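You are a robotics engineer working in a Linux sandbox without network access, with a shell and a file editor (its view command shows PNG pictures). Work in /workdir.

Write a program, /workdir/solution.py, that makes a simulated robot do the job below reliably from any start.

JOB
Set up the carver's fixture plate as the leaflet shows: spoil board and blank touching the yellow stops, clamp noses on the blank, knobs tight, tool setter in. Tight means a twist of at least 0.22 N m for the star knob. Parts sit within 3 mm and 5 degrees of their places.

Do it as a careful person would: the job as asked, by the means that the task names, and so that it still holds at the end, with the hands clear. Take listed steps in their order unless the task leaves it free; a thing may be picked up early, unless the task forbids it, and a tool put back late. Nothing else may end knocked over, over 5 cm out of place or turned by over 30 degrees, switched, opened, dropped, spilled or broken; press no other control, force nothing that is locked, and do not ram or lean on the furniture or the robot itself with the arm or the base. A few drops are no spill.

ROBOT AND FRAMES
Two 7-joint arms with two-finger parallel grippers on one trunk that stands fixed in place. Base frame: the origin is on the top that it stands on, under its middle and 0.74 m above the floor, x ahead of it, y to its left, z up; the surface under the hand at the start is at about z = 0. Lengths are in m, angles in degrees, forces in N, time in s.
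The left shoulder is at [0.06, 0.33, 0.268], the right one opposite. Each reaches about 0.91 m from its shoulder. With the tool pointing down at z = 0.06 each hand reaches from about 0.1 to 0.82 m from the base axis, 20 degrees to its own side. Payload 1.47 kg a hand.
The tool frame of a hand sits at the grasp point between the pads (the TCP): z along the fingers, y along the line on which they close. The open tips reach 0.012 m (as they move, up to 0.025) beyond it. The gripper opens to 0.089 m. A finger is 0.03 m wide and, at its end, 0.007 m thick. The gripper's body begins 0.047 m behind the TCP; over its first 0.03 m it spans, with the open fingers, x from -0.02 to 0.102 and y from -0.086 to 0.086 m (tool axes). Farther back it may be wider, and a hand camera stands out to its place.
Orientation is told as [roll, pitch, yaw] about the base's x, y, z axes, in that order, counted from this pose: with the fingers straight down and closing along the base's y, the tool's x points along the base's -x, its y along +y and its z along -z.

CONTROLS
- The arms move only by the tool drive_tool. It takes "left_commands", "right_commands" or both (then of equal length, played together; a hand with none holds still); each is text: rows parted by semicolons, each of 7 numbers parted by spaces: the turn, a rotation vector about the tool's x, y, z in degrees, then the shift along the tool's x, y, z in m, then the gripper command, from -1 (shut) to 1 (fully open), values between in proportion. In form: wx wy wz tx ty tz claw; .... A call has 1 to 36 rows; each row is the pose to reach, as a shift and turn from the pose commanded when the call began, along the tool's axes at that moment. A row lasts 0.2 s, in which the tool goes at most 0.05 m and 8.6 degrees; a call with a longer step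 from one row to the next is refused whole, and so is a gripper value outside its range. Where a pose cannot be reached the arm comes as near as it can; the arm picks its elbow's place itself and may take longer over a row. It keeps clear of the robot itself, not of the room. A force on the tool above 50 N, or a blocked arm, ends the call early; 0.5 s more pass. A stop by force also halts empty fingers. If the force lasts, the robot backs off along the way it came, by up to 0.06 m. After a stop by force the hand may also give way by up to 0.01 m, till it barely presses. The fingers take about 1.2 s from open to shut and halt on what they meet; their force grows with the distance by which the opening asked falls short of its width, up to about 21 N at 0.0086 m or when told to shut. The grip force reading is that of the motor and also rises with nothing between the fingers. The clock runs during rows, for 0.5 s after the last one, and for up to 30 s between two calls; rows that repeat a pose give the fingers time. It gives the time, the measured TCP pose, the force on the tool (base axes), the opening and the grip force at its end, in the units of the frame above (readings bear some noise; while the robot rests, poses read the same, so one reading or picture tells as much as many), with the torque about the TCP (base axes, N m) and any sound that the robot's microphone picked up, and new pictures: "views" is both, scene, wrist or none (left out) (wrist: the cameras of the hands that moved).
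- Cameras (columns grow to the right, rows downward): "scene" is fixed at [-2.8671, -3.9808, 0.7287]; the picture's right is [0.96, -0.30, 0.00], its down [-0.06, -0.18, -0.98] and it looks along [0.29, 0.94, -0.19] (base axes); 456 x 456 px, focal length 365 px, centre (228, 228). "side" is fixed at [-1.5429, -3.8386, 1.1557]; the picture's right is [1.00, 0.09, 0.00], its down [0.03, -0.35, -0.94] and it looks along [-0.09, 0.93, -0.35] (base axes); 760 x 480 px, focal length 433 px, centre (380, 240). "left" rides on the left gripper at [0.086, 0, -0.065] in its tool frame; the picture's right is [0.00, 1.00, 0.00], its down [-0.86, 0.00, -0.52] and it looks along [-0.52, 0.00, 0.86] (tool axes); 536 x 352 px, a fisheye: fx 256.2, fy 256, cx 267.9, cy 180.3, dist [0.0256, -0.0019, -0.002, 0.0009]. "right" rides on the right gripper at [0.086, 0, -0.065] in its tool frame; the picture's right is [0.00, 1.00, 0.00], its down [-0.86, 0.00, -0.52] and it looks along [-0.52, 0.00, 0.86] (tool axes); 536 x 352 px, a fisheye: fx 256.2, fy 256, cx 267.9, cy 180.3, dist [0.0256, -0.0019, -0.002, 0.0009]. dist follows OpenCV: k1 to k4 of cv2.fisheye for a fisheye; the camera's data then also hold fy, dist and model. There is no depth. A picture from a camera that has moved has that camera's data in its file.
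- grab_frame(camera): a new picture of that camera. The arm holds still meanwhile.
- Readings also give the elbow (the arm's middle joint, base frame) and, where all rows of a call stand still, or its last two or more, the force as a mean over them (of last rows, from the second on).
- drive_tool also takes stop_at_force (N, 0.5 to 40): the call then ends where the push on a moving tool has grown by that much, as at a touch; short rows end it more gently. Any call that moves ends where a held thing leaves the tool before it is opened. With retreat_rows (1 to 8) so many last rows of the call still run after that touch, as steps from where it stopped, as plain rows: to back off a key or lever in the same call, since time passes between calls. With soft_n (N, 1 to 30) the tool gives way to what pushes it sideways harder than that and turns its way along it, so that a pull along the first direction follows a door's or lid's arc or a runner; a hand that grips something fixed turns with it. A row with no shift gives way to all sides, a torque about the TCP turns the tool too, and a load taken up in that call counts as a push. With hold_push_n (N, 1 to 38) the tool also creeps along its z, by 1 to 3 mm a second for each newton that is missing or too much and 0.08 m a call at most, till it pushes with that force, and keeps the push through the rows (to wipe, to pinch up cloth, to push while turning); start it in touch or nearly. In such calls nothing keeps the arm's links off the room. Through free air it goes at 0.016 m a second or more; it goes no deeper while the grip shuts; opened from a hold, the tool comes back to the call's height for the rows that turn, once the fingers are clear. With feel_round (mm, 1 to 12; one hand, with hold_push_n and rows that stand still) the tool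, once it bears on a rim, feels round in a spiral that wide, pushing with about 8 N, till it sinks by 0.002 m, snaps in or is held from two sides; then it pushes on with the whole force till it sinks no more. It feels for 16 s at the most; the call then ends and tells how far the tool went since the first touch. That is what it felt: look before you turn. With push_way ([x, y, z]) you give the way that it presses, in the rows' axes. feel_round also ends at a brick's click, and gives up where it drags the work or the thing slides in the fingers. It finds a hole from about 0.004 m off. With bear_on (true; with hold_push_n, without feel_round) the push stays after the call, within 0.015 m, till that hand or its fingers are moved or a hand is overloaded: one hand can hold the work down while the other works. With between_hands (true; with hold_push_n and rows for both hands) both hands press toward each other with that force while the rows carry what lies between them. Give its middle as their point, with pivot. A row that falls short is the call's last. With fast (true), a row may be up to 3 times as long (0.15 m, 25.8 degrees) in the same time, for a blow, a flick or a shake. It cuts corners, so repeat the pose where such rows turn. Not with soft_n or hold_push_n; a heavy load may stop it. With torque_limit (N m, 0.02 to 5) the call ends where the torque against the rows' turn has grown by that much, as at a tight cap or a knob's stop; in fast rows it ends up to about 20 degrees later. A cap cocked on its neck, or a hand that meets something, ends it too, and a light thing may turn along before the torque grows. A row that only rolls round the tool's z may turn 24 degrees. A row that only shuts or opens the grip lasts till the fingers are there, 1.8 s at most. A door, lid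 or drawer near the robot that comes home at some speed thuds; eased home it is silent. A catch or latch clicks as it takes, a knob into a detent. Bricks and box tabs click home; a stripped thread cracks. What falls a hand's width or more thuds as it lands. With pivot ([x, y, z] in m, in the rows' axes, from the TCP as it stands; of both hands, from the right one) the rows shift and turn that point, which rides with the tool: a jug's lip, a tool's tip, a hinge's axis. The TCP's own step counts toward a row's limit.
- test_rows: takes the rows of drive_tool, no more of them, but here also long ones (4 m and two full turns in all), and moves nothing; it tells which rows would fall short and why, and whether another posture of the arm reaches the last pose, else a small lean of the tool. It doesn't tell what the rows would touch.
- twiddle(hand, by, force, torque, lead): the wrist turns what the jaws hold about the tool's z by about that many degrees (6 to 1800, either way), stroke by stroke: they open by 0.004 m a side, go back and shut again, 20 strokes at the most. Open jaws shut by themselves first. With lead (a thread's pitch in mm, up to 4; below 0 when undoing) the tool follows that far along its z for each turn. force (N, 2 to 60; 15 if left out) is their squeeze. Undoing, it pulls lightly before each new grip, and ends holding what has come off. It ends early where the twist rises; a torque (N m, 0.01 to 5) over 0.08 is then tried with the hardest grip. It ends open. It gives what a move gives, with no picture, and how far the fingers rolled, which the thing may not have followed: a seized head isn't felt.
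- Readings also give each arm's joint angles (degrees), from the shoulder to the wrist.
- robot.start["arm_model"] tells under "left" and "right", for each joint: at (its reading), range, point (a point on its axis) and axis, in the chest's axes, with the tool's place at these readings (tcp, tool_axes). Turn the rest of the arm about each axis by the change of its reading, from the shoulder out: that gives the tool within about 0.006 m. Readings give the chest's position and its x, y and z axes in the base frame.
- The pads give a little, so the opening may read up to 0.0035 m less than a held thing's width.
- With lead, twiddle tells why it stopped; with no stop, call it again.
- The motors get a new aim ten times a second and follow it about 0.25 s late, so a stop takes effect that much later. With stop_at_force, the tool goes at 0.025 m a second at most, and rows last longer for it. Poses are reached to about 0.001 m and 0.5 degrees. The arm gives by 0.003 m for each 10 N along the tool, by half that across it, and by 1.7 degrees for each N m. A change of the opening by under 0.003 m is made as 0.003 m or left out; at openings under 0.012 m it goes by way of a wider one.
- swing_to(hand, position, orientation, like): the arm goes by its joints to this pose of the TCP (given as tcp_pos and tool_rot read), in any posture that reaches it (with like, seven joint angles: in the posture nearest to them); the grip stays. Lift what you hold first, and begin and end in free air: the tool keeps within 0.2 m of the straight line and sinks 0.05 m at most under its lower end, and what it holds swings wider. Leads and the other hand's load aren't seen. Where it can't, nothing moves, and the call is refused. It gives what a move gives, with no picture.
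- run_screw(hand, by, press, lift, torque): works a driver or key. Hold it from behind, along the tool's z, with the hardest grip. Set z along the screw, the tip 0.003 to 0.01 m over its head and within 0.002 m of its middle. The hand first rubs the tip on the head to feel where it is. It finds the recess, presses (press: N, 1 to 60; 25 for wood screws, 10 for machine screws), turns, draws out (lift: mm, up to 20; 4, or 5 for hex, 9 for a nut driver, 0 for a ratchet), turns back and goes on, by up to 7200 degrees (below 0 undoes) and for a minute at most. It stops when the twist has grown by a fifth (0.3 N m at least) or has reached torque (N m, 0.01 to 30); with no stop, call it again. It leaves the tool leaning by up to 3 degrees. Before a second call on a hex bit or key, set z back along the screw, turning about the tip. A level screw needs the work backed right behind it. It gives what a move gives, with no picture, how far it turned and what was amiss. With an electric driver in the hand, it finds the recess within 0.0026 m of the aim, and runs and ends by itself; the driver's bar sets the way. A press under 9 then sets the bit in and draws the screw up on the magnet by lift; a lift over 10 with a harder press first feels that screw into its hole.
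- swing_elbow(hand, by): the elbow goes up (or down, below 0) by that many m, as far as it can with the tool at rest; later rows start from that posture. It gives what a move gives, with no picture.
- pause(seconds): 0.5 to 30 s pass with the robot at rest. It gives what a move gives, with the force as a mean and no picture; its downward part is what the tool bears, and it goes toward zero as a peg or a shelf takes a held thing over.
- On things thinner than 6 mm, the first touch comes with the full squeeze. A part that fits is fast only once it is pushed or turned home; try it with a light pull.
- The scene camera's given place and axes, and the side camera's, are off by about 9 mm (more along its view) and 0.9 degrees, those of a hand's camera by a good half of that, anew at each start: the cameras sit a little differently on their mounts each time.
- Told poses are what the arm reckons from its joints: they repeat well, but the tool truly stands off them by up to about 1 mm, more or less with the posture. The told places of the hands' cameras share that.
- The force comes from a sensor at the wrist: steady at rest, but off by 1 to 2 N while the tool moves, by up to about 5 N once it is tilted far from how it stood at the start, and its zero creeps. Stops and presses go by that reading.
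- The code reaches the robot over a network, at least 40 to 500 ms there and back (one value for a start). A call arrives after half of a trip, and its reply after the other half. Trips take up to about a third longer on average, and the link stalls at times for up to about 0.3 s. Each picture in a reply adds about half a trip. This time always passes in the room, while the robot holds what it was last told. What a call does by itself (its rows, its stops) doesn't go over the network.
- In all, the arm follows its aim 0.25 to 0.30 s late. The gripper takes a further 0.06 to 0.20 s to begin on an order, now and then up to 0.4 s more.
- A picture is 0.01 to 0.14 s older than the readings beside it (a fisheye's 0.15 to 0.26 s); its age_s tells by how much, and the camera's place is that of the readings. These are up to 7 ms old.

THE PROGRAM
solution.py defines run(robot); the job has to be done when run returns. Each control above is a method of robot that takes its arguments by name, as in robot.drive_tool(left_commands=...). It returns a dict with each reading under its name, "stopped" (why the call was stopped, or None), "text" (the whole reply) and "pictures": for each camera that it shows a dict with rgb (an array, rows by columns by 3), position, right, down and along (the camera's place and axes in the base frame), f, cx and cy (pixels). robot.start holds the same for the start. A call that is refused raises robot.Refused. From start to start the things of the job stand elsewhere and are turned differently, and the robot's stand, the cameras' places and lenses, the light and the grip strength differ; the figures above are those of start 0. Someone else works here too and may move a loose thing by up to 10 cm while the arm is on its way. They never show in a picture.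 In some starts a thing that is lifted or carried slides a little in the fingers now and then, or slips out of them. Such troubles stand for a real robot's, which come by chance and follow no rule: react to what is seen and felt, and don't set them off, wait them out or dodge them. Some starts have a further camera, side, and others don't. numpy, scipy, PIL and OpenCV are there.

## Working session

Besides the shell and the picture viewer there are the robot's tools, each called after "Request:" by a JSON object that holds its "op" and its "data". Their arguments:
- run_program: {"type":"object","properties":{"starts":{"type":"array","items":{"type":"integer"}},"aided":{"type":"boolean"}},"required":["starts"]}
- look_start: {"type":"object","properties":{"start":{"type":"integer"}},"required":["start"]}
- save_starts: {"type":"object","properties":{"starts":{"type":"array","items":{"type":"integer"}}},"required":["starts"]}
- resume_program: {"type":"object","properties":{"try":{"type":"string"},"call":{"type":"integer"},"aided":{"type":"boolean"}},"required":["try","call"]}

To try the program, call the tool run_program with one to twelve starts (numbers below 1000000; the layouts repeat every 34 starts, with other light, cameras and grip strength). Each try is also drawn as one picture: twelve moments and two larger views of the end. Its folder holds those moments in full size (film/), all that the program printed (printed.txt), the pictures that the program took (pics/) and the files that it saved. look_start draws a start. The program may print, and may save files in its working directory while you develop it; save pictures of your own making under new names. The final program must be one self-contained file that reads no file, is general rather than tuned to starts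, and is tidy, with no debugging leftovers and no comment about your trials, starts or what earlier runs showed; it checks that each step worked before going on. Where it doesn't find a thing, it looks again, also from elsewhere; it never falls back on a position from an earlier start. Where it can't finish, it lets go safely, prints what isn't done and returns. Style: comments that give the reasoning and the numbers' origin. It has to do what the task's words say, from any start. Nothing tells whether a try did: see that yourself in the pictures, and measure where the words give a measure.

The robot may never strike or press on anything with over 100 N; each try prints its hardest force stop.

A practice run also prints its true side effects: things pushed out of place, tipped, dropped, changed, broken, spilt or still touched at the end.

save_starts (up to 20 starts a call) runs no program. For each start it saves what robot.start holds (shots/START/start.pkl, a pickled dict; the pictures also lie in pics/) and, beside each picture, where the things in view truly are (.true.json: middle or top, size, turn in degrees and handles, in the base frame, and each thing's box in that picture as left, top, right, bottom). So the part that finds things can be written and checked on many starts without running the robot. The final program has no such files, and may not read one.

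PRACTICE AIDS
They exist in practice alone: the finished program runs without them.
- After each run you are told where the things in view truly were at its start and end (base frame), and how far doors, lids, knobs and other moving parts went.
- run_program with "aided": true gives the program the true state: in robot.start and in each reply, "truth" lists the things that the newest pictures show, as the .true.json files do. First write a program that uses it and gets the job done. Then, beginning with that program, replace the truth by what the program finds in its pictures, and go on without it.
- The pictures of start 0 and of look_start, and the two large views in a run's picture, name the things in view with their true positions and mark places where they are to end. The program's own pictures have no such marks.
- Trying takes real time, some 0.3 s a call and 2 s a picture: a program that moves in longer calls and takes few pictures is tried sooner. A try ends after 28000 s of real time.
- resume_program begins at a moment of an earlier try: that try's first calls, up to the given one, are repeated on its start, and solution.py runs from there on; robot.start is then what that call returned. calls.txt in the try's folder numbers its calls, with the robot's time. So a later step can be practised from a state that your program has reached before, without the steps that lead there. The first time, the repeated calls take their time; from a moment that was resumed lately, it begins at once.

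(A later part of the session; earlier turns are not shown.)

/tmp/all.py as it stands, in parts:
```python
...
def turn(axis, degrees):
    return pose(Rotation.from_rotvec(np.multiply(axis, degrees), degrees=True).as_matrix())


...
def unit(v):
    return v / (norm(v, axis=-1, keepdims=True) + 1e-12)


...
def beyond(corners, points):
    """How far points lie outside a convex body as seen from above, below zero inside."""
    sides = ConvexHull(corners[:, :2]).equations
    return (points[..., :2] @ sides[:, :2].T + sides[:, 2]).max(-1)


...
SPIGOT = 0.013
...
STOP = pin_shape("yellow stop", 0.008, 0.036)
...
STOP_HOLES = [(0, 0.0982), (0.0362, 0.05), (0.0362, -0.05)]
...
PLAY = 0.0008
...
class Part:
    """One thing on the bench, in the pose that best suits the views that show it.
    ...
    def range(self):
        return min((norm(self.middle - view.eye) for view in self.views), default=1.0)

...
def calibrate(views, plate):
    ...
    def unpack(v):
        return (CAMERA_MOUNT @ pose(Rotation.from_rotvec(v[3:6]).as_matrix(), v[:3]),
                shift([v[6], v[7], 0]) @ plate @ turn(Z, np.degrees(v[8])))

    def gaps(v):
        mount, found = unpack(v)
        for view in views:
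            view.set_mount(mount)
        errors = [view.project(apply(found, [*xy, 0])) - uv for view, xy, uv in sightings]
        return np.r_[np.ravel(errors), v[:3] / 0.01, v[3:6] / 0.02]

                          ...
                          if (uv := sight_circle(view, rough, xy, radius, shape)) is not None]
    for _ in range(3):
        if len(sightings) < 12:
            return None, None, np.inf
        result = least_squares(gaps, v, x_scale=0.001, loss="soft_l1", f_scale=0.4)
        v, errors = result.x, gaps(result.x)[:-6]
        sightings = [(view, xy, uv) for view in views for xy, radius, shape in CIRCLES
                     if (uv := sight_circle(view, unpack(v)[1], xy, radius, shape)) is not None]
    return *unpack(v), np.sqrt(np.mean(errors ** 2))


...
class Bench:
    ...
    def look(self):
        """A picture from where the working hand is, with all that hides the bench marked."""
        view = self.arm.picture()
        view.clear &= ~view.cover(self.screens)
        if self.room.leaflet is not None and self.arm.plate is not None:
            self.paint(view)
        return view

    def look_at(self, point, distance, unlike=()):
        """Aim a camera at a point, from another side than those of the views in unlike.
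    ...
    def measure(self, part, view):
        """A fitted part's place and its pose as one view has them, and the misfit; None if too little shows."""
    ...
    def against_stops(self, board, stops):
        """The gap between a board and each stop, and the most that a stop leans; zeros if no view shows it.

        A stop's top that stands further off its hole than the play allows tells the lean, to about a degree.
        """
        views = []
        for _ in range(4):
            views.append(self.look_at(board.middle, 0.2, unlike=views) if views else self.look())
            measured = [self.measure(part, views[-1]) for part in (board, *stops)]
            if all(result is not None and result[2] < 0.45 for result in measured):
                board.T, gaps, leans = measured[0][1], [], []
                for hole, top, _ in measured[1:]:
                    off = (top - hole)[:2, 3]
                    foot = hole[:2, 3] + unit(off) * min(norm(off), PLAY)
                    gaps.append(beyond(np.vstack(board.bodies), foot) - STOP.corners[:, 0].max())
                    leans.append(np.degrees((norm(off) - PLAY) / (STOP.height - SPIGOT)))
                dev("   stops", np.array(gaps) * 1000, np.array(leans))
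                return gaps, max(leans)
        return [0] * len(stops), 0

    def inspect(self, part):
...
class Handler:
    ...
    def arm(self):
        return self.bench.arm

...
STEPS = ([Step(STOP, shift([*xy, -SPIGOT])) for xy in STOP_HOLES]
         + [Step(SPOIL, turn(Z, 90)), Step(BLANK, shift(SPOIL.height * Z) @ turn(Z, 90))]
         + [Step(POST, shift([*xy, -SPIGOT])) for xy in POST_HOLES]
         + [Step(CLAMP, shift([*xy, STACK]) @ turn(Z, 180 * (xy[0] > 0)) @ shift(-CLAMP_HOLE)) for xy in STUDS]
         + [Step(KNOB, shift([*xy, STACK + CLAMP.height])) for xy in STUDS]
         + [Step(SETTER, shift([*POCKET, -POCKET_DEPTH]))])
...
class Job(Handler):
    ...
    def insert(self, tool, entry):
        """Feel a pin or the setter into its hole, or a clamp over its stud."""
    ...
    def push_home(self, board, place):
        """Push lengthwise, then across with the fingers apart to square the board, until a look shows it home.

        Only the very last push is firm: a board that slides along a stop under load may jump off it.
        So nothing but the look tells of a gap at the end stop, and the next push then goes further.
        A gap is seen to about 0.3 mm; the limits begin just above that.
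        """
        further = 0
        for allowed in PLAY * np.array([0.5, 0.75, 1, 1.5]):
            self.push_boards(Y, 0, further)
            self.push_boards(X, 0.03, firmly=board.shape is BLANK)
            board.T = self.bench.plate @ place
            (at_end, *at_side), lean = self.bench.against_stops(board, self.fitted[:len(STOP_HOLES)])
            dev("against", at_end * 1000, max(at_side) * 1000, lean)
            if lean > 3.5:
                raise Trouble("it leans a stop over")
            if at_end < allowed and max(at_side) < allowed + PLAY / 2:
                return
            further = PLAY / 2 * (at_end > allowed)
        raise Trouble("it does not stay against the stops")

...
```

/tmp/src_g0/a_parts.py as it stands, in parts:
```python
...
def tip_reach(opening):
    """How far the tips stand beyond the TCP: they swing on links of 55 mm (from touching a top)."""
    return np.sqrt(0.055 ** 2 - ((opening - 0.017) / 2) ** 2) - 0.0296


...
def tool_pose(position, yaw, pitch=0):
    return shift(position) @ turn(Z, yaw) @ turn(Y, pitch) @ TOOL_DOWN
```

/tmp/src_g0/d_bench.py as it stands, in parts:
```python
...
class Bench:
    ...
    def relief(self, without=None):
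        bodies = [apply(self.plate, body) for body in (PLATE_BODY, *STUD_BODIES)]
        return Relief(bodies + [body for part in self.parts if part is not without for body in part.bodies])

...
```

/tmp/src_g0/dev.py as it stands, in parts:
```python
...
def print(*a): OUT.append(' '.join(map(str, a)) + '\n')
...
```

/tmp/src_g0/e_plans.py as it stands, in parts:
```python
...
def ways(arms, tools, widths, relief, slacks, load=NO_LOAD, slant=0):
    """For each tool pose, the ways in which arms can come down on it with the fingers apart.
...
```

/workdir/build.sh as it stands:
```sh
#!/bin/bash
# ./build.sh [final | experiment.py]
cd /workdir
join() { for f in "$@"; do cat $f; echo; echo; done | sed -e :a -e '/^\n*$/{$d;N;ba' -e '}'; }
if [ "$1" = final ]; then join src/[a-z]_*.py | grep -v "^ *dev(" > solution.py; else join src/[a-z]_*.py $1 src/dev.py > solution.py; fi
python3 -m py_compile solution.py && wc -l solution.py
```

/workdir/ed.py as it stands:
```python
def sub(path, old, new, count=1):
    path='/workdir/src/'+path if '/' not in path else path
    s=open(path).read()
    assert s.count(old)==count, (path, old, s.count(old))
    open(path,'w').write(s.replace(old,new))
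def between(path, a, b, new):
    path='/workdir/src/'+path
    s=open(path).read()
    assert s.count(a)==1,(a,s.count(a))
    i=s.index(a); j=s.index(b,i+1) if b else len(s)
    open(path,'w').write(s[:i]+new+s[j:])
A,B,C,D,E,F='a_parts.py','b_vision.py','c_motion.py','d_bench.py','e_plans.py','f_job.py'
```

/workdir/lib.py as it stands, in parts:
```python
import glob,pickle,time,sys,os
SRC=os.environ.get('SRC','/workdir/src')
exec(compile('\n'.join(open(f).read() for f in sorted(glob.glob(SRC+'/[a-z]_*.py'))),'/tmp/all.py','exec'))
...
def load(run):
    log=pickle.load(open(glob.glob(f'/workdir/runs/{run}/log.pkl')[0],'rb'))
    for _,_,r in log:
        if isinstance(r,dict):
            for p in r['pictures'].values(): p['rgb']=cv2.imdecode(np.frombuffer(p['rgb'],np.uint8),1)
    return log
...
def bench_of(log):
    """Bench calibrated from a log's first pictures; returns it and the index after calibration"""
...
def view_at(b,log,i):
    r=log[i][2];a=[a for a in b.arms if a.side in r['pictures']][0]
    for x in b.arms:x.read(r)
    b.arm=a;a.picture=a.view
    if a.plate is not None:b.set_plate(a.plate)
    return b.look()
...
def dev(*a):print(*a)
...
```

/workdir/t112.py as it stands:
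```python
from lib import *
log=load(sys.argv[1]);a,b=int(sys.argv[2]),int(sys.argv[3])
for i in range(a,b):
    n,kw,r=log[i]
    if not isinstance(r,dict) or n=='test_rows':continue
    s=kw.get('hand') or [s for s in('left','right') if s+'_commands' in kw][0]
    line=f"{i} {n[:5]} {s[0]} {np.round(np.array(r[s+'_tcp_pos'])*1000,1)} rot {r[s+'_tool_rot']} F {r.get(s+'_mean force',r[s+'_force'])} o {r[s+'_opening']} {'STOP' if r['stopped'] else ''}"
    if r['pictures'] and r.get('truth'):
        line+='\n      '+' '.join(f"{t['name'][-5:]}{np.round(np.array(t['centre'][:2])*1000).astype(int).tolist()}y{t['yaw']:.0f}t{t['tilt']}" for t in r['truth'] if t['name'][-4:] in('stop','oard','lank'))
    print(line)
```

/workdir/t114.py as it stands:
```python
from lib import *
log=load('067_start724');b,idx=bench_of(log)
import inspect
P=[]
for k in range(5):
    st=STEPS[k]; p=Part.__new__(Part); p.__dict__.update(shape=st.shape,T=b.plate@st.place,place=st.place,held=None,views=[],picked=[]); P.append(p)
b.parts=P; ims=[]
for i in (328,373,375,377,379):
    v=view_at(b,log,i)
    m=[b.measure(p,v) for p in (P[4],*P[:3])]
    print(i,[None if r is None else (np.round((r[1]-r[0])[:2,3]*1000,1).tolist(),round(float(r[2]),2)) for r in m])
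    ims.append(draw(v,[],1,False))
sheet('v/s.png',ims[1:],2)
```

```bash
cd /workdir && export OMP_NUM_THREADS=1 && python3 - <<'E'
import sys; sys.path.insert(0,'/workdir')
from ed import *
sub(B,'''    return *unpack(v), np.sqrt(np.mean(errors ** 2))
''','''    # These views cannot tell a turn of camera and plate together about the wrist's axis. So a plate
    # that seems square to the robot within three times the mount's 0.5 degrees is taken to be square.
    mount, plate = unpack(v)
    skew = (np.degrees(np.arctan2(plate[1, 0], plate[0, 0])) + 45) % 90 - 45
    back = turn(Z, skew * (abs(skew) < 1.5))
    return back @ mount, views[0].tool @ back @ inv(views[0].tool) @ plate, np.sqrt(np.mean(errors ** 2))
''')
sub(D,'''        """The gap between a board and each stop, and the most that a stop leans; zeros if no view shows it.

        A stop's top that stands further off its hole than the play allows tells the lean, to about a degree.
        """
        views = []
        for _ in range(4):
            views.append(self.look_at(board.middle, 0.2, unlike=views) if views else self.look())
            measured = [self.measure(part, views[-1]) for part in (board, *stops)]
            if all(result is not None and result[2] < 0.45 for result in measured):
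                board.T, gaps, leans = measured[0][1], [], []
                for hole, top, _ in measured[1:]:
                    off = (top - hole)[:2, 3]
                    foot = hole[:2, 3] + unit(off) * min(norm(off), PLAY)
                    gaps.append(beyond(np.vstack(board.bodies), foot) - STOP.corners[:, 0].max())
                    leans.append(np.degrees((norm(off) - PLAY) / (STOP.height - SPIGOT)))
                dev("   stops", np.array(gaps) * 1000, np.array(leans))
                return gaps, max(leans)
        return [0] * len(stops), 0
''','''        """Each stop's gap to a board and its lean; the fingers may hide a stop, so it can take several views.

        A stop's top that stands further off its hole than the play allows tells the lean, to about a degree.
        Where no view shows both the board and the stop, the push as it was felt has to do.
        """
        views, found, place = [], {}, board.T
        while len(found) < len(stops) and len(views) < 4:
            views.append(self.look_at(board.middle, 0.2, unlike=views) if views else self.look())
            board.T = place
            measured = {part: self.measure(part, views[-1]) for part in (board, *stops)}
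            clear = {part: result[:2] for part, result in measured.items() if result and result[2] < 0.45}
            if board in clear:
                board.T = clear.pop(board)[1]
                for stop, (hole, top) in clear.items():
                    off = (top - hole)[:2, 3]
                    foot = hole[:2, 3] + unit(off) * min(norm(off), PLAY)
                    found[stop] = (beyond(np.vstack(board.bodies), foot) - STOP.corners[:, 0].max(),
                                   np.degrees((norm(off) - PLAY) / (STOP.height - SPIGOT)))
        dev("   stops", len(views), len(found), np.array([found.get(stop, (0, 0)) for stop in stops]).T.ravel() * np.repeat([1000, 1], 3))
        return zip(*(found.get(stop, (0, 0)) for stop in stops))
''')
sub(F,'''            (at_end, *at_side), lean = self.bench.against_stops(board, self.fitted[:len(STOP_HOLES)])
            dev("against", at_end * 1000, max(at_side) * 1000, lean)
            if lean > 3.5:
''','''            (at_end, *at_side), leans = self.bench.against_stops(board, self.fitted[:len(STOP_HOLES)])
            if max(leans) > 3.5:
''')
E
cat >> t114.py <<'E'
it=iter((375,377,379)); b.look_at=lambda *a,**k:view_at(b,log,next(it))
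v=view_at(b,log,373); _l=b.look; first=[v]
b.look=lambda: first.pop() if first else _l()
P[4].T=b.plate@P[4].place
import lib; lib.print=__builtins__.print
print([np.round(x,4) for x in b.against_stops(P[4],P[:3])])
E
timeout 100 python3 t114.py; grep -n "class Part" -A12 src/*.py | head -30; ./build.sh x_gap.py
```

```text
328 [([0.8, 0.5], 0.25), ([0.0, 0.0], 0.03), ([1.1, -0.1], 0.26), ([2.8, -1.8], 0.09)]
373 [([0.7, 0.5], 0.08), ([-0.5, 0.2], 0.14), None, None]
375 [([1.0, 0.4], 0.22), ([0.1, 0.5], 0.04), ([0.3, -0.1], 0.19), ([2.5, -1.7], 0.09)]
377 [([1.2, 0.2], 0.15), None, ([0.8, -0.4], 0.08), ([2.5, -1.3], 0.17)]
379 [([0.5, 0.8], 0.12), ([-0.2, 0.4], 0.42), ([0.7, -0.1], 0.07), None]
   stops 2 3 [ 0.1922 -0.4121 -0.3295 -0.8157 -1.2061  5.511 ]
[array([ 0.0002, -0.0004, -0.0003]), array([-0.8157, -1.2061,  5.511 ])]
src/b_vision.py:374:class Part:
src/b_vision.py-375-    """One thing on the bench, in the pose that best suits the views that show it.
src/b_vision.py-376-
src/b_vision.py-377-    held: its pose in the tool frame while it is in a hand; place: its pose on the plate once fitted;
src/b_vision.py-378-    picked: the poses from which it has been picked up so far; dropped: it is a board that may lie at any slant.
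src/b_vision.py-379-    """
src/b_vision.py-380-
src/b_vision.py-381-    def __init__(self, shape, guesses, views, askew=()):
src/b_vision.py-382-        self.shape, self.held, self.place, self.picked = shape, None, None, []
src/b_vision.py-383-        self.settle(guesses, views, askew)
src/b_vision.py-384-
src/b_vision.py-385-    def settle(self, guesses, views, askew=(), may_lean=False):
src/b_vision.py-386-        """Take the best of the resting guesses; where none suits well, also of the rough ones in askew."""
2631 solution.py
```

Request:
{"op": "run_program", "data": {"starts": [724,729,526,530], "aided": true}}

```text
start 724: the program ran to its end; ended at 558 s after 278 calls; force stops 0; side effects: none; picture: runs/068_start724/film.png
truly, at the start (base frame, m): yellow stop middle [0.584, 0.189, 0.018], turned -169.0 degrees; red heel post middle [0.545, 0.129, 0.021], turned -126.0 degrees; blue strap clamp middle [0.334, -0.345, 0.005], turned -70.0 degrees; yellow stop middle [0.086, -0.024, 0.018], turned 5.0 degrees; red heel post middle [0.47, -0.07, 0.021], turned 36.0 degrees; blue strap clamp middle [0.143, -0.104, 0.005], turned -120.0 degrees; yellow stop middle [0.536, 0.324, 0.018], turned -65.0 degrees; red heel post middle [0.143, 0.016, 0.021], turned -116.0 degrees; blue strap clamp middle [0.574, -0.417, 0.005], turned 65.0 degrees; spoil board middle [0.163, 0.19, 0.005], turned 80.0 degrees; thick carving blank middle [0.291, 0.187, 0.009], turned -87.0 degrees; green tool setter middle [0.175, -0.312, 0.016], turned 22.0 degrees; star knob middle [0.485, -0.433, 0.012], turned 88.0 degrees; star knob middle [0.231, -0.416, 0.012], turned -26.0 degrees; star knob middle [0.33, -0.482, 0.012], turned 145.0 degrees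; drilled post block middle [0.453, 0.173, 0.01], turned -90.0 degrees
truly, at the end (base frame, m): yellow stop middle [0.37, -0.152, 0.023], turned 118.0 degrees; red heel post middle [0.545, 0.129, 0.021], turned -126.0 degrees; blue strap clamp middle [0.334, -0.345, 0.005], turned -70.0 degrees; yellow stop middle [0.37, -0.051, 0.023], turned 11.0 degrees; red heel post middle [0.47, -0.07, 0.021], turned 36.0 degrees; blue strap clamp middle [0.143, -0.104, 0.005], turned -120.0 degrees; yellow stop middle [0.333, -0.003, 0.023], turned -161.0 degrees; red heel post middle [0.143, 0.016, 0.021], turned -116.0 degrees; blue strap clamp middle [0.574, -0.417, 0.005], turned 65.0 degrees; spoil board middle [0.334, -0.101, 0.023], turned -90.0 degrees; thick carving blank middle [0.334, -0.101, 0.037], turned -90.0 degrees; green tool setter middle [0.175, -0.312, 0.016], turned 22.0 degrees; star knob middle [0.485, -0.433, 0.012], turned 88.0 degrees; star knob middle [0.231, -0.416, 0.012], turned -26.0 degrees; star knob middle [0.33, -0.482, 0.012], turned 145.0 degrees
The fixture is set up.
calls 279 cpu 34

start 729: the program ran to its end; ended at 556 s after 269 calls; force stops 0; side effects: none; picture: runs/068_start729/film.png
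truly, at the start (base frame, m): yellow stop middle [0.489, 0.345, 0.018], turned -159.0 degrees; red heel post middle [0.184, 0.293, 0.021], turned -64.0 degrees; blue strap clamp middle [0.101, 0.078, 0.005], turned -134.0 degrees; yellow stop middle [0.466, 0.598, 0.018], turned -122.0 degrees; red heel post middle [0.476, 0.191, 0.021], turned 7.0 degrees; blue strap clamp middle [0.42, -0.233, 0.005], turned -68.0 degrees; yellow stop middle [0.142, 0.231, 0.018], turned -133.0 degrees; red heel post middle [0.572, 0.425, 0.021], turned 35.0 degrees; blue strap clamp middle [0.206, -0.138, 0.005], turned -67.0 degrees; spoil board middle [0.153, 0.529, 0.005], turned 129.0 degrees; thick carving blank middle [0.322, 0.521, 0.009], turned -87.0 degrees; green tool setter middle [0.339, -0.24, 0.016], turned 62.0 degrees; star knob middle [0.285, -0.032, 0.012], turned -23.0 degrees; star knob middle [0.392, -0.308, 0.012], turned -158.0 degrees; star knob middle [0.351, -0.118, 0.012], turned -52.0 degrees; leaflet middle [0.62, 0.103, 0.133], turned -93.0 degrees
truly, at the end (base frame, m): yellow stop middle [0.37, 0.248, 0.023], turned 178.0 degrees; red heel post middle [0.184, 0.293, 0.021], turned -64.0 degrees; blue strap clamp middle [0.101, 0.078, 0.005], turned -134.0 degrees; yellow stop middle [0.333, 0.297, 0.023], turned 169.0 degrees; red heel post middle [0.476, 0.191, 0.021], turned 7.0 degrees; blue strap clamp middle [0.42, -0.233, 0.005], turned -68.0 degrees; yellow stop middle [0.37, 0.148, 0.023], turned -145.0 degrees; red heel post middle [0.572, 0.425, 0.021], turned 35.0 degrees; blue strap clamp middle [0.206, -0.138, 0.005], turned -67.0 degrees; spoil board middle [0.334, 0.199, 0.023], turned 90.0 degrees; thick carving blank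 middle [0.334, 0.198, 0.037], turned -90.0 degrees; green tool setter middle [0.339, -0.24, 0.016], turned 62.0 degrees; star knob middle [0.285, -0.032, 0.012], turned -23.0 degrees; star knob middle [0.392, -0.308, 0.012], turned -158.0 degrees; star knob middle [0.351, -0.118, 0.012], turned -52.0 degrees
The fixture is set up.
calls 270 cpu 20

start 526: the program ran to its end; ended at 683 s after 383 calls; force stops 0; side effects: none; picture: runs/068_start526/film.png
truly, at the start (base frame, m): yellow stop middle [0.154, 0.052, 0.018], turned 21.0 degrees; red heel post middle [0.222, 0.154, 0.021], turned 1.0 degrees; blue strap clamp middle [0.331, -0.365, 0.005], turned -38.0 degrees; yellow stop middle [0.576, 0.262, 0.018], turned -117.0 degrees; red heel post middle [0.275, 0.291, 0.021], turned -72.0 degrees; blue strap clamp middle [0.54, -0.506, 0.005], turned -31.0 degrees; yellow stop middle [0.49, 0.296, 0.018], turned 54.0 degrees; red heel post middle [0.329, 0.078, 0.011], turned -180.0 degrees; blue strap clamp middle [0.447, -0.296, 0.005], turned 9.0 degrees; spoil board middle [0.158, 0.168, 0.005], turned -93.0 degrees; thick carving blank middle [0.351, 0.232, 0.009], turned -88.0 degrees; green tool setter middle [0.187, -0.338, 0.016], turned -106.0 degrees; star knob middle [0.467, -0.124, 0.012], turned 64.0 degrees; star knob middle [0.342, -0.469, 0.012], turned 118.0 degrees; star knob middle [0.385, -0.553, 0.012], turned 39.0 degrees; drilled post block middle [0.453, 0.173, 0.01], turned -90.0 degrees
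truly, at the end (base frame, m): yellow stop middle [0.37, -0.151, 0.023], turned -11.0 degrees; red heel post middle [0.222, 0.154, 0.021], turned 1.0 degrees; blue strap clamp middle [0.331, -0.365, 0.005], turned -38.0 degrees; yellow stop middle [0.333, -0.003, 0.023], turned 128.0 degrees; red heel post middle [0.275, 0.291, 0.021], turned -72.0 degrees; blue strap clamp middle [0.54, -0.506, 0.005], turned -31.0 degrees; yellow stop middle [0.37, -0.052, 0.023], turned -11.0 degrees; red heel post middle [0.329, 0.078, 0.011], turned -180.0 degrees; blue strap clamp middle [0.447, -0.296, 0.005], turned 9.0 degrees; spoil board middle [0.334, -0.101, 0.023], turned 90.0 degrees; thick carving blank middle [0.334, -0.102, 0.037], turned -90.0 degrees; green tool setter middle [0.187, -0.338, 0.016], turned -106.0 degrees; star knob middle [0.467, -0.124, 0.012], turned 64.0 degrees; star knob middle [0.342, -0.469, 0.012], turned 118.0 degrees; star knob middle [0.385, -0.553, 0.012], turned 39.0 degrees
blank: it does not sit in the fingers as planned.
blank: it leans a stop over.
blank: it leans a stop over.
blank: it leans a stop over.
The fixture is set up.
calls 384 cpu 26

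start 530: the program ran to its end; ended at 534 s after 265 calls; force stops 0; side effects: none; picture: runs/068_start530/film.png
truly, at the start (base frame, m): yellow stop middle [0.671, 0.222, 0.018], turned -164.0 degrees; red heel post middle [0.614, 0.128, 0.021], turned -83.0 degrees; blue strap clamp middle [0.327, -0.336, 0.005], turned 141.0 degrees; yellow stop middle [0.133, 0.036, 0.018], turned 49.0 degrees; red heel post middle [0.155, 0.207, 0.021], turned 153.0 degrees; blue strap clamp middle [0.249, -0.562, 0.005], turned 112.0 degrees; yellow stop middle [0.581, 0.248, 0.018], turned 101.0 degrees; red heel post middle [0.543, 0.161, 0.021], turned -71.0 degrees; blue strap clamp middle [0.543, -0.471, 0.005], turned -116.0 degrees; spoil board middle [0.261, 0.16, 0.005], turned -90.0 degrees; thick carving blank middle [0.349, 0.182, 0.009], turned -96.0 degrees; green tool setter middle [0.319, -0.482, 0.016], turned -138.0 degrees; star knob middle [0.472, -0.398, 0.012], turned -126.0 degrees; star knob middle [0.155, -0.236, 0.012], turned 122.0 degrees; star knob middle [0.398, -0.422, 0.012], turned 7.0 degrees; drilled post block middle [0.453, 0.173, 0.01], turned -90.0 degrees
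truly, at the end (base frame, m): yellow stop middle [0.37, -0.052, 0.023], turned 138.0 degrees; red heel post middle [0.614, 0.128, 0.021], turned -83.0 degrees; blue strap clamp middle [0.327, -0.336, 0.005], turned 141.0 degrees; yellow stop middle [0.37, -0.152, 0.023], turned 11.0 degrees; red heel post middle [0.155, 0.207, 0.021], turned 153.0 degrees; blue strap clamp middle [0.249, -0.562, 0.005], turned 112.0 degrees; yellow stop middle [0.333, -0.003, 0.023], turned 11.0 degrees; red heel post middle [0.543, 0.161, 0.021], turned -71.0 degrees; blue strap clamp middle [0.543, -0.471, 0.005], turned -116.0 degrees; spoil board middle [0.334, -0.101, 0.023], turned -90.0 degrees; thick carving blank middle [0.334, -0.102, 0.037], turned -90.0 degrees; green tool setter middle [0.319, -0.482, 0.016], turned -138.0 degrees; star knob middle [0.472, -0.398, 0.012], turned -126.0 degrees; star knob middle [0.155, -0.236, 0.012], turned 122.0 degrees; star knob middle [0.398, -0.422, 0.012], turned 7.0 degrees
The fixture is set up.
calls 266 cpu 21
```

```bash
cd /workdir; for d in runs/068_*; do echo $d; grep "stops\|STATE\|blank:\|board:\|Trace" $d/dev.txt | cut -c1-170; done
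```

```text
runs/068_start526
[133]    stops 1 3 [ 0.32  0.59  0.03 -1.05 -0.17 -1.31]
blank: it does not sit in the fingers as planned.
[187]    stops 1 3 [ 0.61 -0.11  0.15 -1.33  1.93  0.49]
[211]    stops 1 3 [-0.4   0.02 -0.02 -1.39  1.36  4.92]
blank: it leans a stop over.
[260]    stops 1 3 [ 0.56 -0.11  0.22 -1.56  1.06  3.84]
blank: it leans a stop over.
[283]    stops 1 3 [-0.02 -0.23  0.11 -1.04  2.03  3.81]
blank: it leans a stop over.
[308]    stops 2 3 [ 0.05 -0.41 -0.04 -0.6   1.15  3.06]
[314] STATE first blank=(1,1) board=(1,1) y0=(1,0) y1=(1,1) y2=(1,4) | top 0.2 stop 0.0 (0.2 1.0) top 0.3 stop 0.2 (0.1 0.1)
[345]    stops 1 3 [ 0.37 -0.03  0.06 -1.09  1.66  0.36]
[349] STATE again blank=(1,0) board=(1,0) y0=(1,0) y1=(1,1) y2=(1,0) | top 0.2 stop 0.0 (0.2 1.0) top -0.1 stop 0.5 (0.1 0.1)
[378]    stops 1 3 [ 0.22 -0.02 -0.03 -1.22  1.54  0.29]
[382] STATE again blank=(1,0) board=(1,1) y0=(1,0) y1=(1,0) y2=(1,0) | top 0.2 stop 0.0 (0.2 1.0) top -0.0 stop 0.5 (0.1 0.1)
runs/068_start530
[146]    stops 1 3 [-0.22 -0.08 -0.05 -1.38 -1.37 -1.28]
[188]    stops 1 3 [ 0.    0.25  0.22 -0.6   1.28  1.19]
[194] STATE first blank=(1,1) board=(1,1) y0=(1,0) y1=(1,1) y2=(1,1) | top 0.8 stop 0.0 (0.1 1.0) top 0.5 stop 0.8 (0.1 0.1)
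[225]    stops 1 3 [-0.13  0.41  0.24 -1.14  1.07  0.99]
[229] STATE again blank=(1,1) board=(1,1) y0=(1,0) y1=(1,0) y2=(1,1) | top 0.7 stop 0.0 (0.1 1.0) top 0.5 stop 0.7 (0.1 0.1)
[260]    stops 1 3 [ 0.33  0.36  0.39 -1.01  1.28  1.05]
[264] STATE again blank=(1,0) board=(1,1) y0=(1,0) y1=(1,1) y2=(1,1) | top 0.4 stop 0.0 (0.1 1.0) top 0.1 stop 0.8 (0.1 0.1)
runs/068_start724
[168]    stops 1 3 [ 0.06  0.35  0.3  -1.27  0.87 -0.44]
[207]    stops 1 3 [-0.01 -0.28  0.55 -1.55  1.79  0.6 ]
[213] STATE first blank=(1,0) board=(1,1) y0=(1,0) y1=(1,1) y2=(1,0) | top 0.3 stop 0.0 (0.2 1.0) top 0.0 stop 0.5 (0.1 0.1)
[241]    stops 1 3 [-0.06 -0.04  0.34 -1.54  1.63  0.36]
[245] STATE again blank=(1,0) board=(1,1) y0=(1,0) y1=(1,1) y2=(1,0) | top 0.6 stop 0.0 (0.2 1.0) top 0.1 stop 0.6 (0.1 0.0)
[273]    stops 1 3 [-0.17  0.14  0.09 -1.18  1.48  0.9 ]
[277] STATE again blank=(1,1) board=(1,1) y0=(1,0) y1=(1,0) y2=(1,1) | top 0.7 stop 0.0 (0.2 1.0) top 0.3 stop 0.6 (0.1 0.0)
runs/068_start729
[128]    stops 1 3 [ 0.52  0.08  0.25 -1.2  -1.63 -0.98]
[150]    stops 1 3 [-0.15  0.03  0.32 -0.43 -1.59 -0.77]
[192]    stops 1 3 [-0.25  0.19  0.1  -0.79  0.64 -0.23]
[198] STATE first blank=(1,1) board=(1,1) y0=(1,0) y1=(1,1) y2=(1,0) | top 0.8 stop 0.5 (0.1 0.1) top 0.7 stop 0.4 (0.2 0.1)
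[227]    stops 1 3 [-0.163  0.252  0.281 -0.397  0.677 -0.036]
[231] STATE again blank=(1,1) board=(1,1) y0=(1,0) y1=(1,1) y2=(1,1) | top 0.6 stop 0.7 (0.1 0.1) top 0.6 stop 0.6 (0.2 0.1)
[264]    stops 1 3 [ 0.01  0.18 -0.1  -0.59  1.21  0.77]
[268] STATE again blank=(1,0) board=(1,1) y0=(1,0) y1=(1,1) y2=(1,1) | top 0.4 stop 0.4 (0.1 0.1) top 0.4 stop 0.6 (0.2 0.1)
```

```bash
cd /workdir && grep "push\|stops" runs/068_start526/dev.txt | cut -c1-120 | head -30; python3 t112.py 068_start526 178 262 2>&1 | cut -c1-150 | grep -v "swing"
```

```text
[122] push [0. 1. 0.] -0.7 8.72 False
[130] push [1. 0. 0.] -0.0025 9.5 False
[133]    stops 1 3 [ 0.32  0.59  0.03 -1.05 -0.17 -1.31]
[172] push [0. 1. 0.] -0.2008 8.72 False
[184] push [1. 0. 0.] -0.5025 9.23 True
[187]    stops 1 3 [ 0.61 -0.11  0.15 -1.33  1.93  0.49]
[194] push [0. 1. 0.] -0.1008 6.53 False
[208] push [1. 0. 0.] -0.6025 6.0 True
[211]    stops 1 3 [-0.4   0.02 -0.02 -1.39  1.36  4.92]
[244] push [0. 1. 0.] -0.0008 8.69 False
[257] push [1. 0. 0.] -0.7 8.36 True
[260]    stops 1 3 [ 0.56 -0.11  0.22 -1.56  1.06  3.84]
[268] push [0. 1. 0.] -0.3008 6.4 False
[280] push [1. 0. 0.] -0.6025 6.0 True
[283]    stops 1 3 [-0.02 -0.23  0.11 -1.04  2.03  3.81]
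[292] push [0. 1. 0.] -0.4008 6.0 False
[303] push [1. 0. 0.] -0.8 6.0 True
[308]    stops 2 3 [ 0.05 -0.41 -0.04 -0.6   1.15  3.06]
[329] push [0. 1. 0.] -0.1008 6.0 False
[342] push [1. 0. 0.] -0.7 6.0 True
[345]    stops 1 3 [ 0.37 -0.03  0.06 -1.09  1.66  0.36]
[364] push [0. 1. 0.] -0.1008 6.0 False
[375] push [1. 0. 0.] -0.5025 6.0 True
[378]    stops 1 3 [ 0.22 -0.02 -0.03 -1.22  1.54  0.29]
178 drive r [ 279.8 -101.8   48.8] rot [0.1, 3.0, 179.7] F [-0.6, 0.4, 0.3] o 0.03 
179 drive r [ 279.8 -101.8   48.9] rot [0.1, 3.0, 179.7] F [-0.68, 0.42, 0.31] o 0.03 
180 drive r [ 288.8 -101.2   48.7] rot [0.1, 3.0, 179.6] F [-1.2, 0.4, 0.4] o 0.03 
181 drive r [ 289.3 -101.3   48.8] rot [0.0, 3.0, 179.7] F [-1.32, 0.41, 0.51] o 0.03 
182 drive r [ 289.3 -101.3   48.8] rot [0.0, 3.0, 179.7] F [-0.86, 0.39, 0.45] o 0.03 
183 drive r [ 289.3 -101.3   48.7] rot [0.0, 3.0, 179.7] F [-0.84, 0.37, 0.44] o 0.03 
184 drive r [ 289.6 -101.7   48.7] rot [0.0, 2.9, 179.8] F [-3.02, 0.94, 0.97] o 0.03 
185 drive r [ 284.1 -101.7   48.4] rot [0.1, 3.0, 179.7] F [-0.6, 0.7, 0.6] o 0.03 
186 drive r [ 283.7 -102.   131.4] rot [0.0, 3.0, 179.6] F [-0.2, 0.5, 0.1] o 0.03 
187 drive r [ 283.9 -101.9  131.2] rot [0.1, 3.0, 179.6] F [-0.39, 0.41, 0.19] o 0.03 
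       stop[370, -152]y-12t1  stop[333, -3]y137t0  stop[370, -52]y-5t1 board[334, -102]y90t0 blank[334, -102]y-90t0
188 drive r [ 283.9 -101.9  131.1] rot [0.1, 3.0, 179.6] F [-0.43, 0.44, 0.17] o 0.0 
191 drive r [ 332.6 -214.1   47.3] rot [0.1, -3.0, 90.0] F [-0.5, 0.6, 0.0] o 0.0 
192 drive r [ 332.6 -214.1   47.5] rot [0.1, -3.0, 90.0] F [-0.5, 0.61, -0.01] o 0.0 
193 drive r [ 332.1 -207.8   47.2] rot [0.1, -3.0, 90.0] F [-0.2, 0.3, -0.1] o 0.0 
194 drive r [ 332.5 -207.2   47.1] rot [0.1, -3.0, 90.0] F [-0.26, -0.98, 0.31] o 0.0 
195 drive r [ 332.4 -212.8   47.1] rot [0.1, -3.1, 89.9] F [-0.3, 0.8, 0.2] o 0.0 
196 drive r [ 332.3 -212.9  130.7] rot [0.0, -3.0, 90.0] F [-0.5, 0.7, 0.2] o 0.0 
198 drive r [ 283.2 -101.8  130.4] rot [0.1, 3.0, -179.9] F [-0.39, 0.25, 0.48] o 0.03 
200 drive r [ 283.4 -101.8   48. ] rot [0.1, 3.0, -179.9] F [-0.7, 0.5, 0.1] o 0.03 
201 drive r [ 283.3 -101.9   47.9] rot [0.1, 3.0, -179.9] F [-0.66, 0.47, 0.11] o 0.03 
202 drive r [ 289.  -101.8   48. ] rot [0.1, 3.0, -179.9] F [-1.0, 0.7, 0.0] o 0.03 
203 drive r [ 288.9 -101.8   48. ] rot [0.1, 3.0, -179.9] F [-0.62, 0.6, -0.01] o 0.03 
204 drive r [ 288.9 -101.8   48. ] rot [0.1, 3.0, -179.9] F [-0.5, 0.55, -0.04] o 0.03 
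205 drive r [ 289.6 -101.7   48. ] rot [0.1, 3.0, -179.9] F [-1.73, 0.27, 1.25] o 0.03 
206 drive r [ 289.5 -101.7   48. ] rot [0.1, 3.0, -179.9] F [-0.35, 0.19, 0.21] o 0.03 
207 drive r [ 289.7 -102.    47.9] rot [0.1, 2.9, -179.8] F [-2.59, 0.97, 0.75] o 0.03 
208 drive r [ 289.7 -102.    47.9] rot [0.1, 2.9, -179.8] F [-2.78, 0.98, 0.81] o 0.03 
209 drive r [ 284.8 -102.4   47.7] rot [0.1, 3.0, -179.9] F [-0.3, 0.3, 0.1] o 0.03 
210 drive r [ 284.5 -102.1  131.4] rot [0.0, 3.1, -179.9] F [-0.4, 0.5, 0.2] o 0.03 
211 drive r [ 284.4 -102.1  131.4] rot [0.1, 3.0, -179.9] F [-0.37, 0.45, 0.3] o 0.03 
       stop[370, -152]y-11t5  stop[333, -3]y128t0  stop[370, -52]y-11t1 board[334, -101]y90t0 blank[334, -101]y-90t0
212 drive r [ 284.4 -102.1  131.3] rot [0.1, 3.0, -179.9] F [-0.37, 0.44, 0.32] o 0.0399 
213 drive r [ 284.4 -102.1  131.3] rot [0.1, 3.0, -179.9] F [-0.38, 0.44, 0.31] o 0.0399 
       stop[370, -152]y-11t5  stop[333, -3]y128t0  stop[370, -52]y-11t1 board[334, -101]y90t0 blank[334, -101]y-90t0
215 drive r [ 333.8 -126.   122.1] rot [-0.1, 0.1, 90.0] F [-0.41, 0.38, 0.12] o 0.0718 
216 drive r [ 333.9 -126.   122.1] rot [-0.1, 0.1, 90.0] F [-0.4, 0.41, 0.12] o 0.0718 
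       stop[370, -152]y-11t5  stop[333, -3]y128t0  stop[370, -52]y-11t1 board[334, -101]y90t0 blank[334, -101]y-90t0
218 drive r [324.3 -86.  142.3] rot [-0.1, 0.0, -59.9] F [-0.42, 0.31, 0.35] o 0.0718 
       stop[370, -152]y-11t5  stop[333, -3]y128t0  stop[370, -52]y-11t1 board[334, -101]y90t0 blank[334, -101]y-90t0
220 drive r [ 333.9 -118.9  143. ] rot [0.0, -0.2, 90.0] F [-0.46, 0.34, 0.29] o 0.0718 
       stop[370, -152]y-11t5  stop[333, -3]y128t0  stop[370, -52]y-11t1 board[334, -101]y90t0 blank[334, -101]y-90t0
222 drive r [ 316.  -101.2  143. ] rot [0.1, -0.2, -0.2] F [-0.45, 0.49, 0.22] o 0.0718 
       stop[370, -152]y-11t5  stop[333, -3]y128t0  stop[370, -52]y-11t1 board[334, -101]y90t0 blank[334, -101]y-90t0
223 drive r [ 316.  -101.2  142.9] rot [0.1, -0.2, -0.2] F [-0.45, 0.52, 0.22] o 0.0619 
226 drive r [ 332.2 -101.7   64.1] rot [0.3, -0.2, -90.0] F [-0.3, 0.6, 0.2] o 0.0619 
227 drive r [ 332.2 -101.5   56. ] rot [0.1, 0.5, -89.5] F [-0.2, 0.4, 0.5] o 0.0619 
228 drive r [ 332.2 -101.1   56.4] rot [0.1, 0.5, -89.6] F [-0.19, 0.56, 0.69] o 0.0559 
229 drive r [ 332.2 -101.1   56.4] rot [0.1, 0.5, -89.5] F [-0.29, 0.5, 0.68] o 0.0559 
       stop[370, -152]y-11t5  stop[333, -3]y128t0  stop[370, -52]y-11t0 board[334, -101]y90t0 blank[332, -101]y-90t0
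230 drive r [ 331.9 -101.7   71.1] rot [0.2, 0.6, -89.5] F [-0.2, 0.3, -1.0] o 0.0559 
231 drive r [ 331.6 -101.2  133.2] rot [0.1, 0.5, -89.6] F [-0.4, 0.4, -0.6] o 0.0559 
233 drive r [ 330.  -104.7  132.6] rot [0.1, 0.4, -90.1] F [-0.01, 0.39, -0.8] o 0.0559 
       stop[370, -152]y-11t4  stop[333, -3]y128t0  stop[370, -52]y-11t0 board[334, -101]y90t0 blank[330, -105]y-90t0
235 drive r [ 330.2 -104.9   61.1] rot [0.1, 0.5, -89.6] F [-0.3, 0.8, -1.0] o 0.0559 
236 drive r [ 330.6 -104.4   56.4] rot [0.0, 0.5, -89.9] F [-0.3, 0.5, 0.5] o 0.0559 STOP
237 drive r [ 330.7 -104.3   56.4] rot [-0.2, 0.1, -89.9] F [-0.66, 0.52, 0.47] o 0.0642 
238 drive r [ 329.8 -105.1  125.8] rot [-0.1, 0.2, -90.0] F [-0.4, 0.5, 0.0] o 0.0642 
239 drive r [ 329.8 -105.   125.6] rot [-0.1, 0.1, -89.9] F [-0.41, 0.44, -0.04] o 0.0 
242 drive r [ 333.1 -217.    48.7] rot [0.1, 2.6, -89.9] F [-0.3, 0.5, 0.4] o 0.0 
243 drive r [ 333.2 -217.    48.9] rot [0.2, 2.6, -89.9] F [-0.24, 0.49, 0.39] o 0.0 
244 drive r [ 334.  -207.7   48.7] rot [0.2, 2.6, -89.8] F [-0.2, 0.4, 0.4] o 0.0 
245 drive r [ 333.1 -213.6   48.4] rot [0.1, 2.6, -89.9] F [-0.5, 0.6, 0.3] o 0.0 
246 drive r [ 333.1 -214.6  130.8] rot [0.3, 2.6, -89.9] F [-0.6, 0.5, -0.1] o 0.0 
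248 drive r [ 280.4 -101.7  130.3] rot [0.1, 3.0, 179.9] F [-0.35, 0.43, 0.03] o 0.03 
250 drive r [ 281.1 -102.    48. ] rot [0.1, 2.9, 179.9] F [-0.2, 0.3, 0.4] o 0.03 
251 drive r [ 281.2 -101.9   48.3] rot [0.1, 2.9, 180.0] F [-0.16, 0.34, 0.35] o 0.03 
252 drive r [ 289.  -101.7   48.2] rot [0.1, 2.9, 179.9] F [-0.4, 0.7, 0.1] o 0.03 
253 drive r [ 288.8 -101.7   48.1] rot [0.1, 2.9, 180.0] F [-0.39, 0.67, 0.09] o 0.03 
254 drive r [ 289.6 -102.1   48.4] rot [0.1, 2.9, 180.0] F [-0.97, 0.85, 0.5] o 0.03 
255 drive r [ 289.6 -102.1   48.4] rot [0.1, 2.9, 180.0] F [-0.9, 0.78, 0.47] o 0.03 
256 drive r [ 289.6 -102.1   48.4] rot [0.1, 2.9, 180.0] F [-0.87, 0.77, 0.44] o 0.03 
257 drive r [ 289.8 -102.    48.3] rot [0.1, 2.8, -179.9] F [-3.03, 0.15, 1.48] o 0.03 
258 drive r [ 284.8 -101.8   48.2] rot [0.1, 3.0, 179.9] F [-0.5, 0.4, -0.1] o 0.03 
259 drive r [ 284.6 -102.2  131. ] rot [0.0, 3.0, 179.9] F [-0.4, 0.4, 0.1] o 0.03 
260 drive r [ 284.7 -102.2  130.8] rot [0.1, 3.0, 179.9] F [-0.37, 0.75, 0.44] o 0.03 
       stop[370, -152]y-11t4  stop[333, -3]y128t0  stop[370, -52]y-11t1 board[334, -101]y90t0 blank[334, -102]y-90t0
261 drive r [ 284.6 -102.2  130.8] rot [0.1, 2.9, 179.9] F [-0.38, 0.78, 0.42] o 0.0399 
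```

```bash
cd /workdir && grep -n "^def ways" -A40 src/e_plans.py; grep -n "^def tool_pose" -A5 src/*.py;  grep -n "^def tip_reach" -A5 src/*.py; grep -n "^SPOIL\|^BLANK" -A3 src/a_parts.py; grep -n "class Relief" -A50 src/*.py | cut -d- -f3- | head -70
```

```text
81:def ways(arms, tools, widths, relief, slacks, load=NO_LOAD, slant=0):
82-    """For each tool pose, the ways in which arms can come down on it with the fingers apart.
83-
84-    The cost rises as the room beside the fingers, or the slack between them and the part, shrinks.
85-    """
86-    roomy = collections.defaultdict(dict)
87-    for n, (tool, width) in enumerate(zip(tools, widths)):
88-        options = []
89-        for slack in slacks:
90-            opening = min(round(width + 2 * slack, 4), FULL_OPENING)
91-            margin = min(relief.margin(apply(tool @ shift(-back * Z), hand_skin(width, opening)))
92-                         for back in np.arange(0, slant + 0.001, 0.015))
93-            if margin:
94-                options.append((0.0015 / margin + 0.002 / max(slack, 0.001) + 0.012 * angle(tool[:3, 2], -Z), opening))
95-        if options:
96-            roomy[min(options)[1]][n] = min(options)[0]
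97-    found = [[] for _ in tools]
98-    for arm, (opening, costs) in itertools.product(arms, roomy.items()):
99-        for n, posture, more in zip(costs, *arm.reach([tools[n] for n in costs], opening, load, slant)):
100-            if np.isfinite(more):
101-                found[n].append(Way(costs[n] + more, arm, tools[n], opening, posture, slant))
102-    return found
103-
104-
105-def releases(grasp, goals):
106-    """(tool pose, fall) for each goal in which a grasped part can be let go.
107-
108-    Where a tilted pad's corner reaches lower than the part, the part is let fall that little way.
109-    """
110-    tools = np.reshape(goals, (-1, 4, 4)) @ inv(grasp.held)
111-    falls = np.maximum(0.0015 - carry(tools, hand_corners(grasp.width)[:64])[..., 2].min(1), 0)
112-    return [(shift(fall * Z) @ tool, fall) for goal, tool, fall in zip(goals, tools, falls)
113-            if workable(tool) and fall < MOST_FALL * (2 - abs(goal[2, 2]))]
114-
115-
116-def plan_delivery(arm, shape, grasp, goals, relief, square=False):
117-    """The best way to set a grasped part down in one of the goal poses, or None.
118-
119-    square: the tool's axis has to be the part's, as for turning a knob.
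120-    """
121-    if square and (angle(grasp.held[:3, 2], -Z) > 4 or norm(grasp.held[:2, 3]) > 0.0025):
src/a_parts.py:290:def tool_pose(position, yaw, pitch=0):
src/a_parts.py-291-    return shift(position) @ turn(Z, yaw) @ turn(Y, pitch) @ TOOL_DOWN
src/a_parts.py:250:def tip_reach(opening):
src/a_parts.py-251-    """How far the tips stand beyond the TCP: they swing on links of 55 mm (from touching a top)."""
src/a_parts.py-252-    return np.sqrt(0.055 ** 2 - ((opening - 0.017) / 2) ** 2) - 0.0296
src/a_parts.py-253-
src/a_parts.py-254-
src/a_parts.py-255-def hand_boxes(opening):
169:SPOIL = board_shape("spoil board", 0.010)
170:BLANK = board_shape("blank", 0.018)
171-BLOCK = Shape("post block", [slab(0.17, 0.096, 0.02)], FLAT_RESTS)
172-
173-# The clamp's x points to its bevelled nose; the hole lies off the middle, toward the nose.
src/c_motion.py:462:class Relief:
    """The heights of things on the bench on a 1 mm grid, widened by each of several margins."""
    CORNER = np.array([-0.15, -0.85])
    MARGINS = (1, 2, 3, 5, 8, 12)

    def __init__(self, bodies):
        # Heights are stored in half millimetres.
        self.height = np.zeros((1700, 1000), np.uint8)
        for corners in sorted(bodies, key=lambda corners: corners[:, 2].max()):
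            rim = cv2.convexHull(np.round((corners[:, :2] - self.CORNER) * 8000).astype(np.int32))
            cv2.fillConvexPoly(self.height, rim, min(round(corners[:, 2].max() * 2000), 255), shift=3)
        self.widened = np.stack([cv2.dilate(self.height, disc(margin)) for margin in self.MARGINS], 2)

    def cells(self, points):
        cells = np.clip(np.round((points[..., :2] - self.CORNER) * 1000).astype(int), 0, (999, 1699))
        return cells[..., 1], cells[..., 0]

    def margin(self, points):
        """The widest margin (m) with which points can come straight down to where they are."""
        points = points[points[:, 2] < CLUTTER + 0.005]
        fits = (self.widened[self.cells(points)] / 2000 + 0.0008 < points[:, 2:]).all(0)
        return max(np.compress(fits, self.MARGINS), default=0) / 1000
```

```bash
cd /workdir && export OMP_NUM_THREADS=1 && cat > t115.py <<'E'
from lib import *
log=load('068_start526');b,idx=bench_of(log)
def mk(k):
    st=STEPS[k]; p=Part.__new__(Part); p.__dict__.update(shape=st.shape,T=b.plate@st.place,place=st.place,held=None,views=[],picked=[]); return p
for upto in (4,5,8):
  b.parts=[mk(k) for k in range(upto)]
  for y in (-0.026,-0.024,-0.022,-0.02,0.022):
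    tools=[b.plate@tool_pose((0,y,0.004+tip_reach(0.056)),a) for a in (90,-90)]
    w=list(itertools.chain(*ways(b.arms,tools,[0.056]*2,b.relief(),[0.004,0.005])))
    print(upto,y,[(x.arm.side[0],round(float(x.cost),2),x.opening) for x in w])
E
timeout 100 python3 t115.py; grep -n "def relief" -A8 src/d_bench.py; grep -n "^def board_shape" -A14 src/a_parts.py; sed -n 60,80p src/e_plans.py
```

```text
4 -0.026 []
4 -0.024 []
4 -0.022 []
4 -0.02 []
4 0.022 []
5 -0.026 []
5 -0.024 []
5 -0.022 []
5 -0.02 []
5 0.022 []
8 -0.026 []
8 -0.024 []
8 -0.022 []
8 -0.02 []
8 0.022 []
66:    def relief(self, without=None):
67-        bodies = [apply(self.plate, body) for body in (PLATE_BODY, *STUD_BODIES)]
68-        return Relief(bodies + [body for part in self.parts if part is not without for body in part.bodies])
69-
70-    def send(self, arm, q, opening=None):
71-        """Bring an arm to a posture; only one arm is ever out over the bench."""
72-        arm.other.retire()
73-        self.arm = arm
74-        if arm.plate is not None:
160:def board_shape(name, thickness):
161-    """Held 25 mm off the middle, the fingers come down between the studs and the stops; on edge, by its faces."""
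162-    pinches = [(axis, width, np.array([x, 0, thickness / 2]), 0.003)
163-               for axis, width in ((Y, 0.056), (Z, thickness)) for x in (0, -0.025, 0.025, -0.05, 0.05, -0.075, 0.075)]
164-    return Shape(name, [slab(0.18, 0.056, thickness)], FLAT_RESTS, pinches, 180)
165-
166-
167-STOP = pin_shape("yellow stop", 0.008, 0.036)
168-POST = pin_shape("red heel post", 0.011, 0.041)
169-SPOIL = board_shape("spoil board", 0.010)
170-BLANK = board_shape("blank", 0.018)
171-BLOCK = Shape("post block", [slab(0.17, 0.096, 0.02)], FLAT_RESTS)
172-
173-# The clamp's x points to its bevelled nose; the hole lies off the middle, toward the nose.
174-CLAMP_HOLE = np.array([0.009, 0, 0])
            if not ((inside > body[:, 0] - 0.005) & (inside < body[:, 1] + 0.005)).all(2).any():
                yield Grasp(frame @ hand, inv(hand), width)


def edge_grasps(shape, T, roll, relief, most_lift):
    """The ways to pinch a board that leans on a long side, by a hand that leans so much less than it does.

    The pads then hold it by two opposite edges. The tips pass 4 mm below the lower one, or are lifted off the floor.
    """
    for x, flip, tilt in itertools.product(np.linspace(-0.075, 0.075, 25), (0, 180), (0, 20)):
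        hand = shift(shape.middle + x * X) @ turn(X, -roll * np.sign(T[2, 1])) @ tool_pose((0, 0, 0), flip)
        corners = apply(inv(hand), shape.corners)
        width, depth = np.ptp(corners[:, 1]).round(4), abs(corners[corners[:, 1].argmax(), 2]) + 0.004
        tool = T @ hand @ turn(Y, tilt) @ shift((depth / np.cos(np.radians(tilt)) - tip_reach(width)) * Z)
        fingers = apply(tool, hand_skin(width, round(width + 0.006, 4)))
        lift = max((relief.height[relief.cells(fingers)] / 2000 + 0.0015 - fingers[:, 2]).max(), 0)
        tool[2, 3] += lift
        if workable(tool) and lift < most_lift:
            yield Grasp(tool, inv(tool) @ T, width)
```

```bash
cd /workdir && export OMP_NUM_THREADS=1 && sed -i 's/\[0.056\]\*2,b.relief(),\[0.004,0.005\]/[0.064]*2,b.relief(),[0]/; s/(-0.026,-0.024,-0.022,-0.02,0.022)/(-0.025,-0.022,0.022,0.025)/' t115.py && timeout 100 python3 t115.py
```

```text
4 -0.025 []
4 -0.022 [('l', 2.9, 0.064), ('r', 3.31, 0.064), ('l', 3.15, 0.064), ('r', 3.17, 0.064)]
4 0.022 [('l', 2.87, 0.064), ('r', 3.28, 0.064), ('l', 3.11, 0.064), ('r', 3.04, 0.064)]
4 0.025 []
5 -0.025 []
5 -0.022 [('l', 2.9, 0.064), ('r', 3.31, 0.064), ('l', 3.15, 0.064), ('r', 3.17, 0.064)]
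5 0.022 [('l', 2.87, 0.064), ('r', 3.28, 0.064), ('l', 3.11, 0.064), ('r', 3.04, 0.064)]
5 0.025 []
8 -0.025 []
8 -0.022 [('l', 2.9, 0.064), ('r', 3.31, 0.064), ('l', 3.15, 0.064), ('r', 3.17, 0.064)]
8 0.022 [('l', 2.87, 0.064), ('r', 3.28, 0.064), ('l', 3.11, 0.064), ('r', 3.04, 0.064)]
8 0.025 []
```

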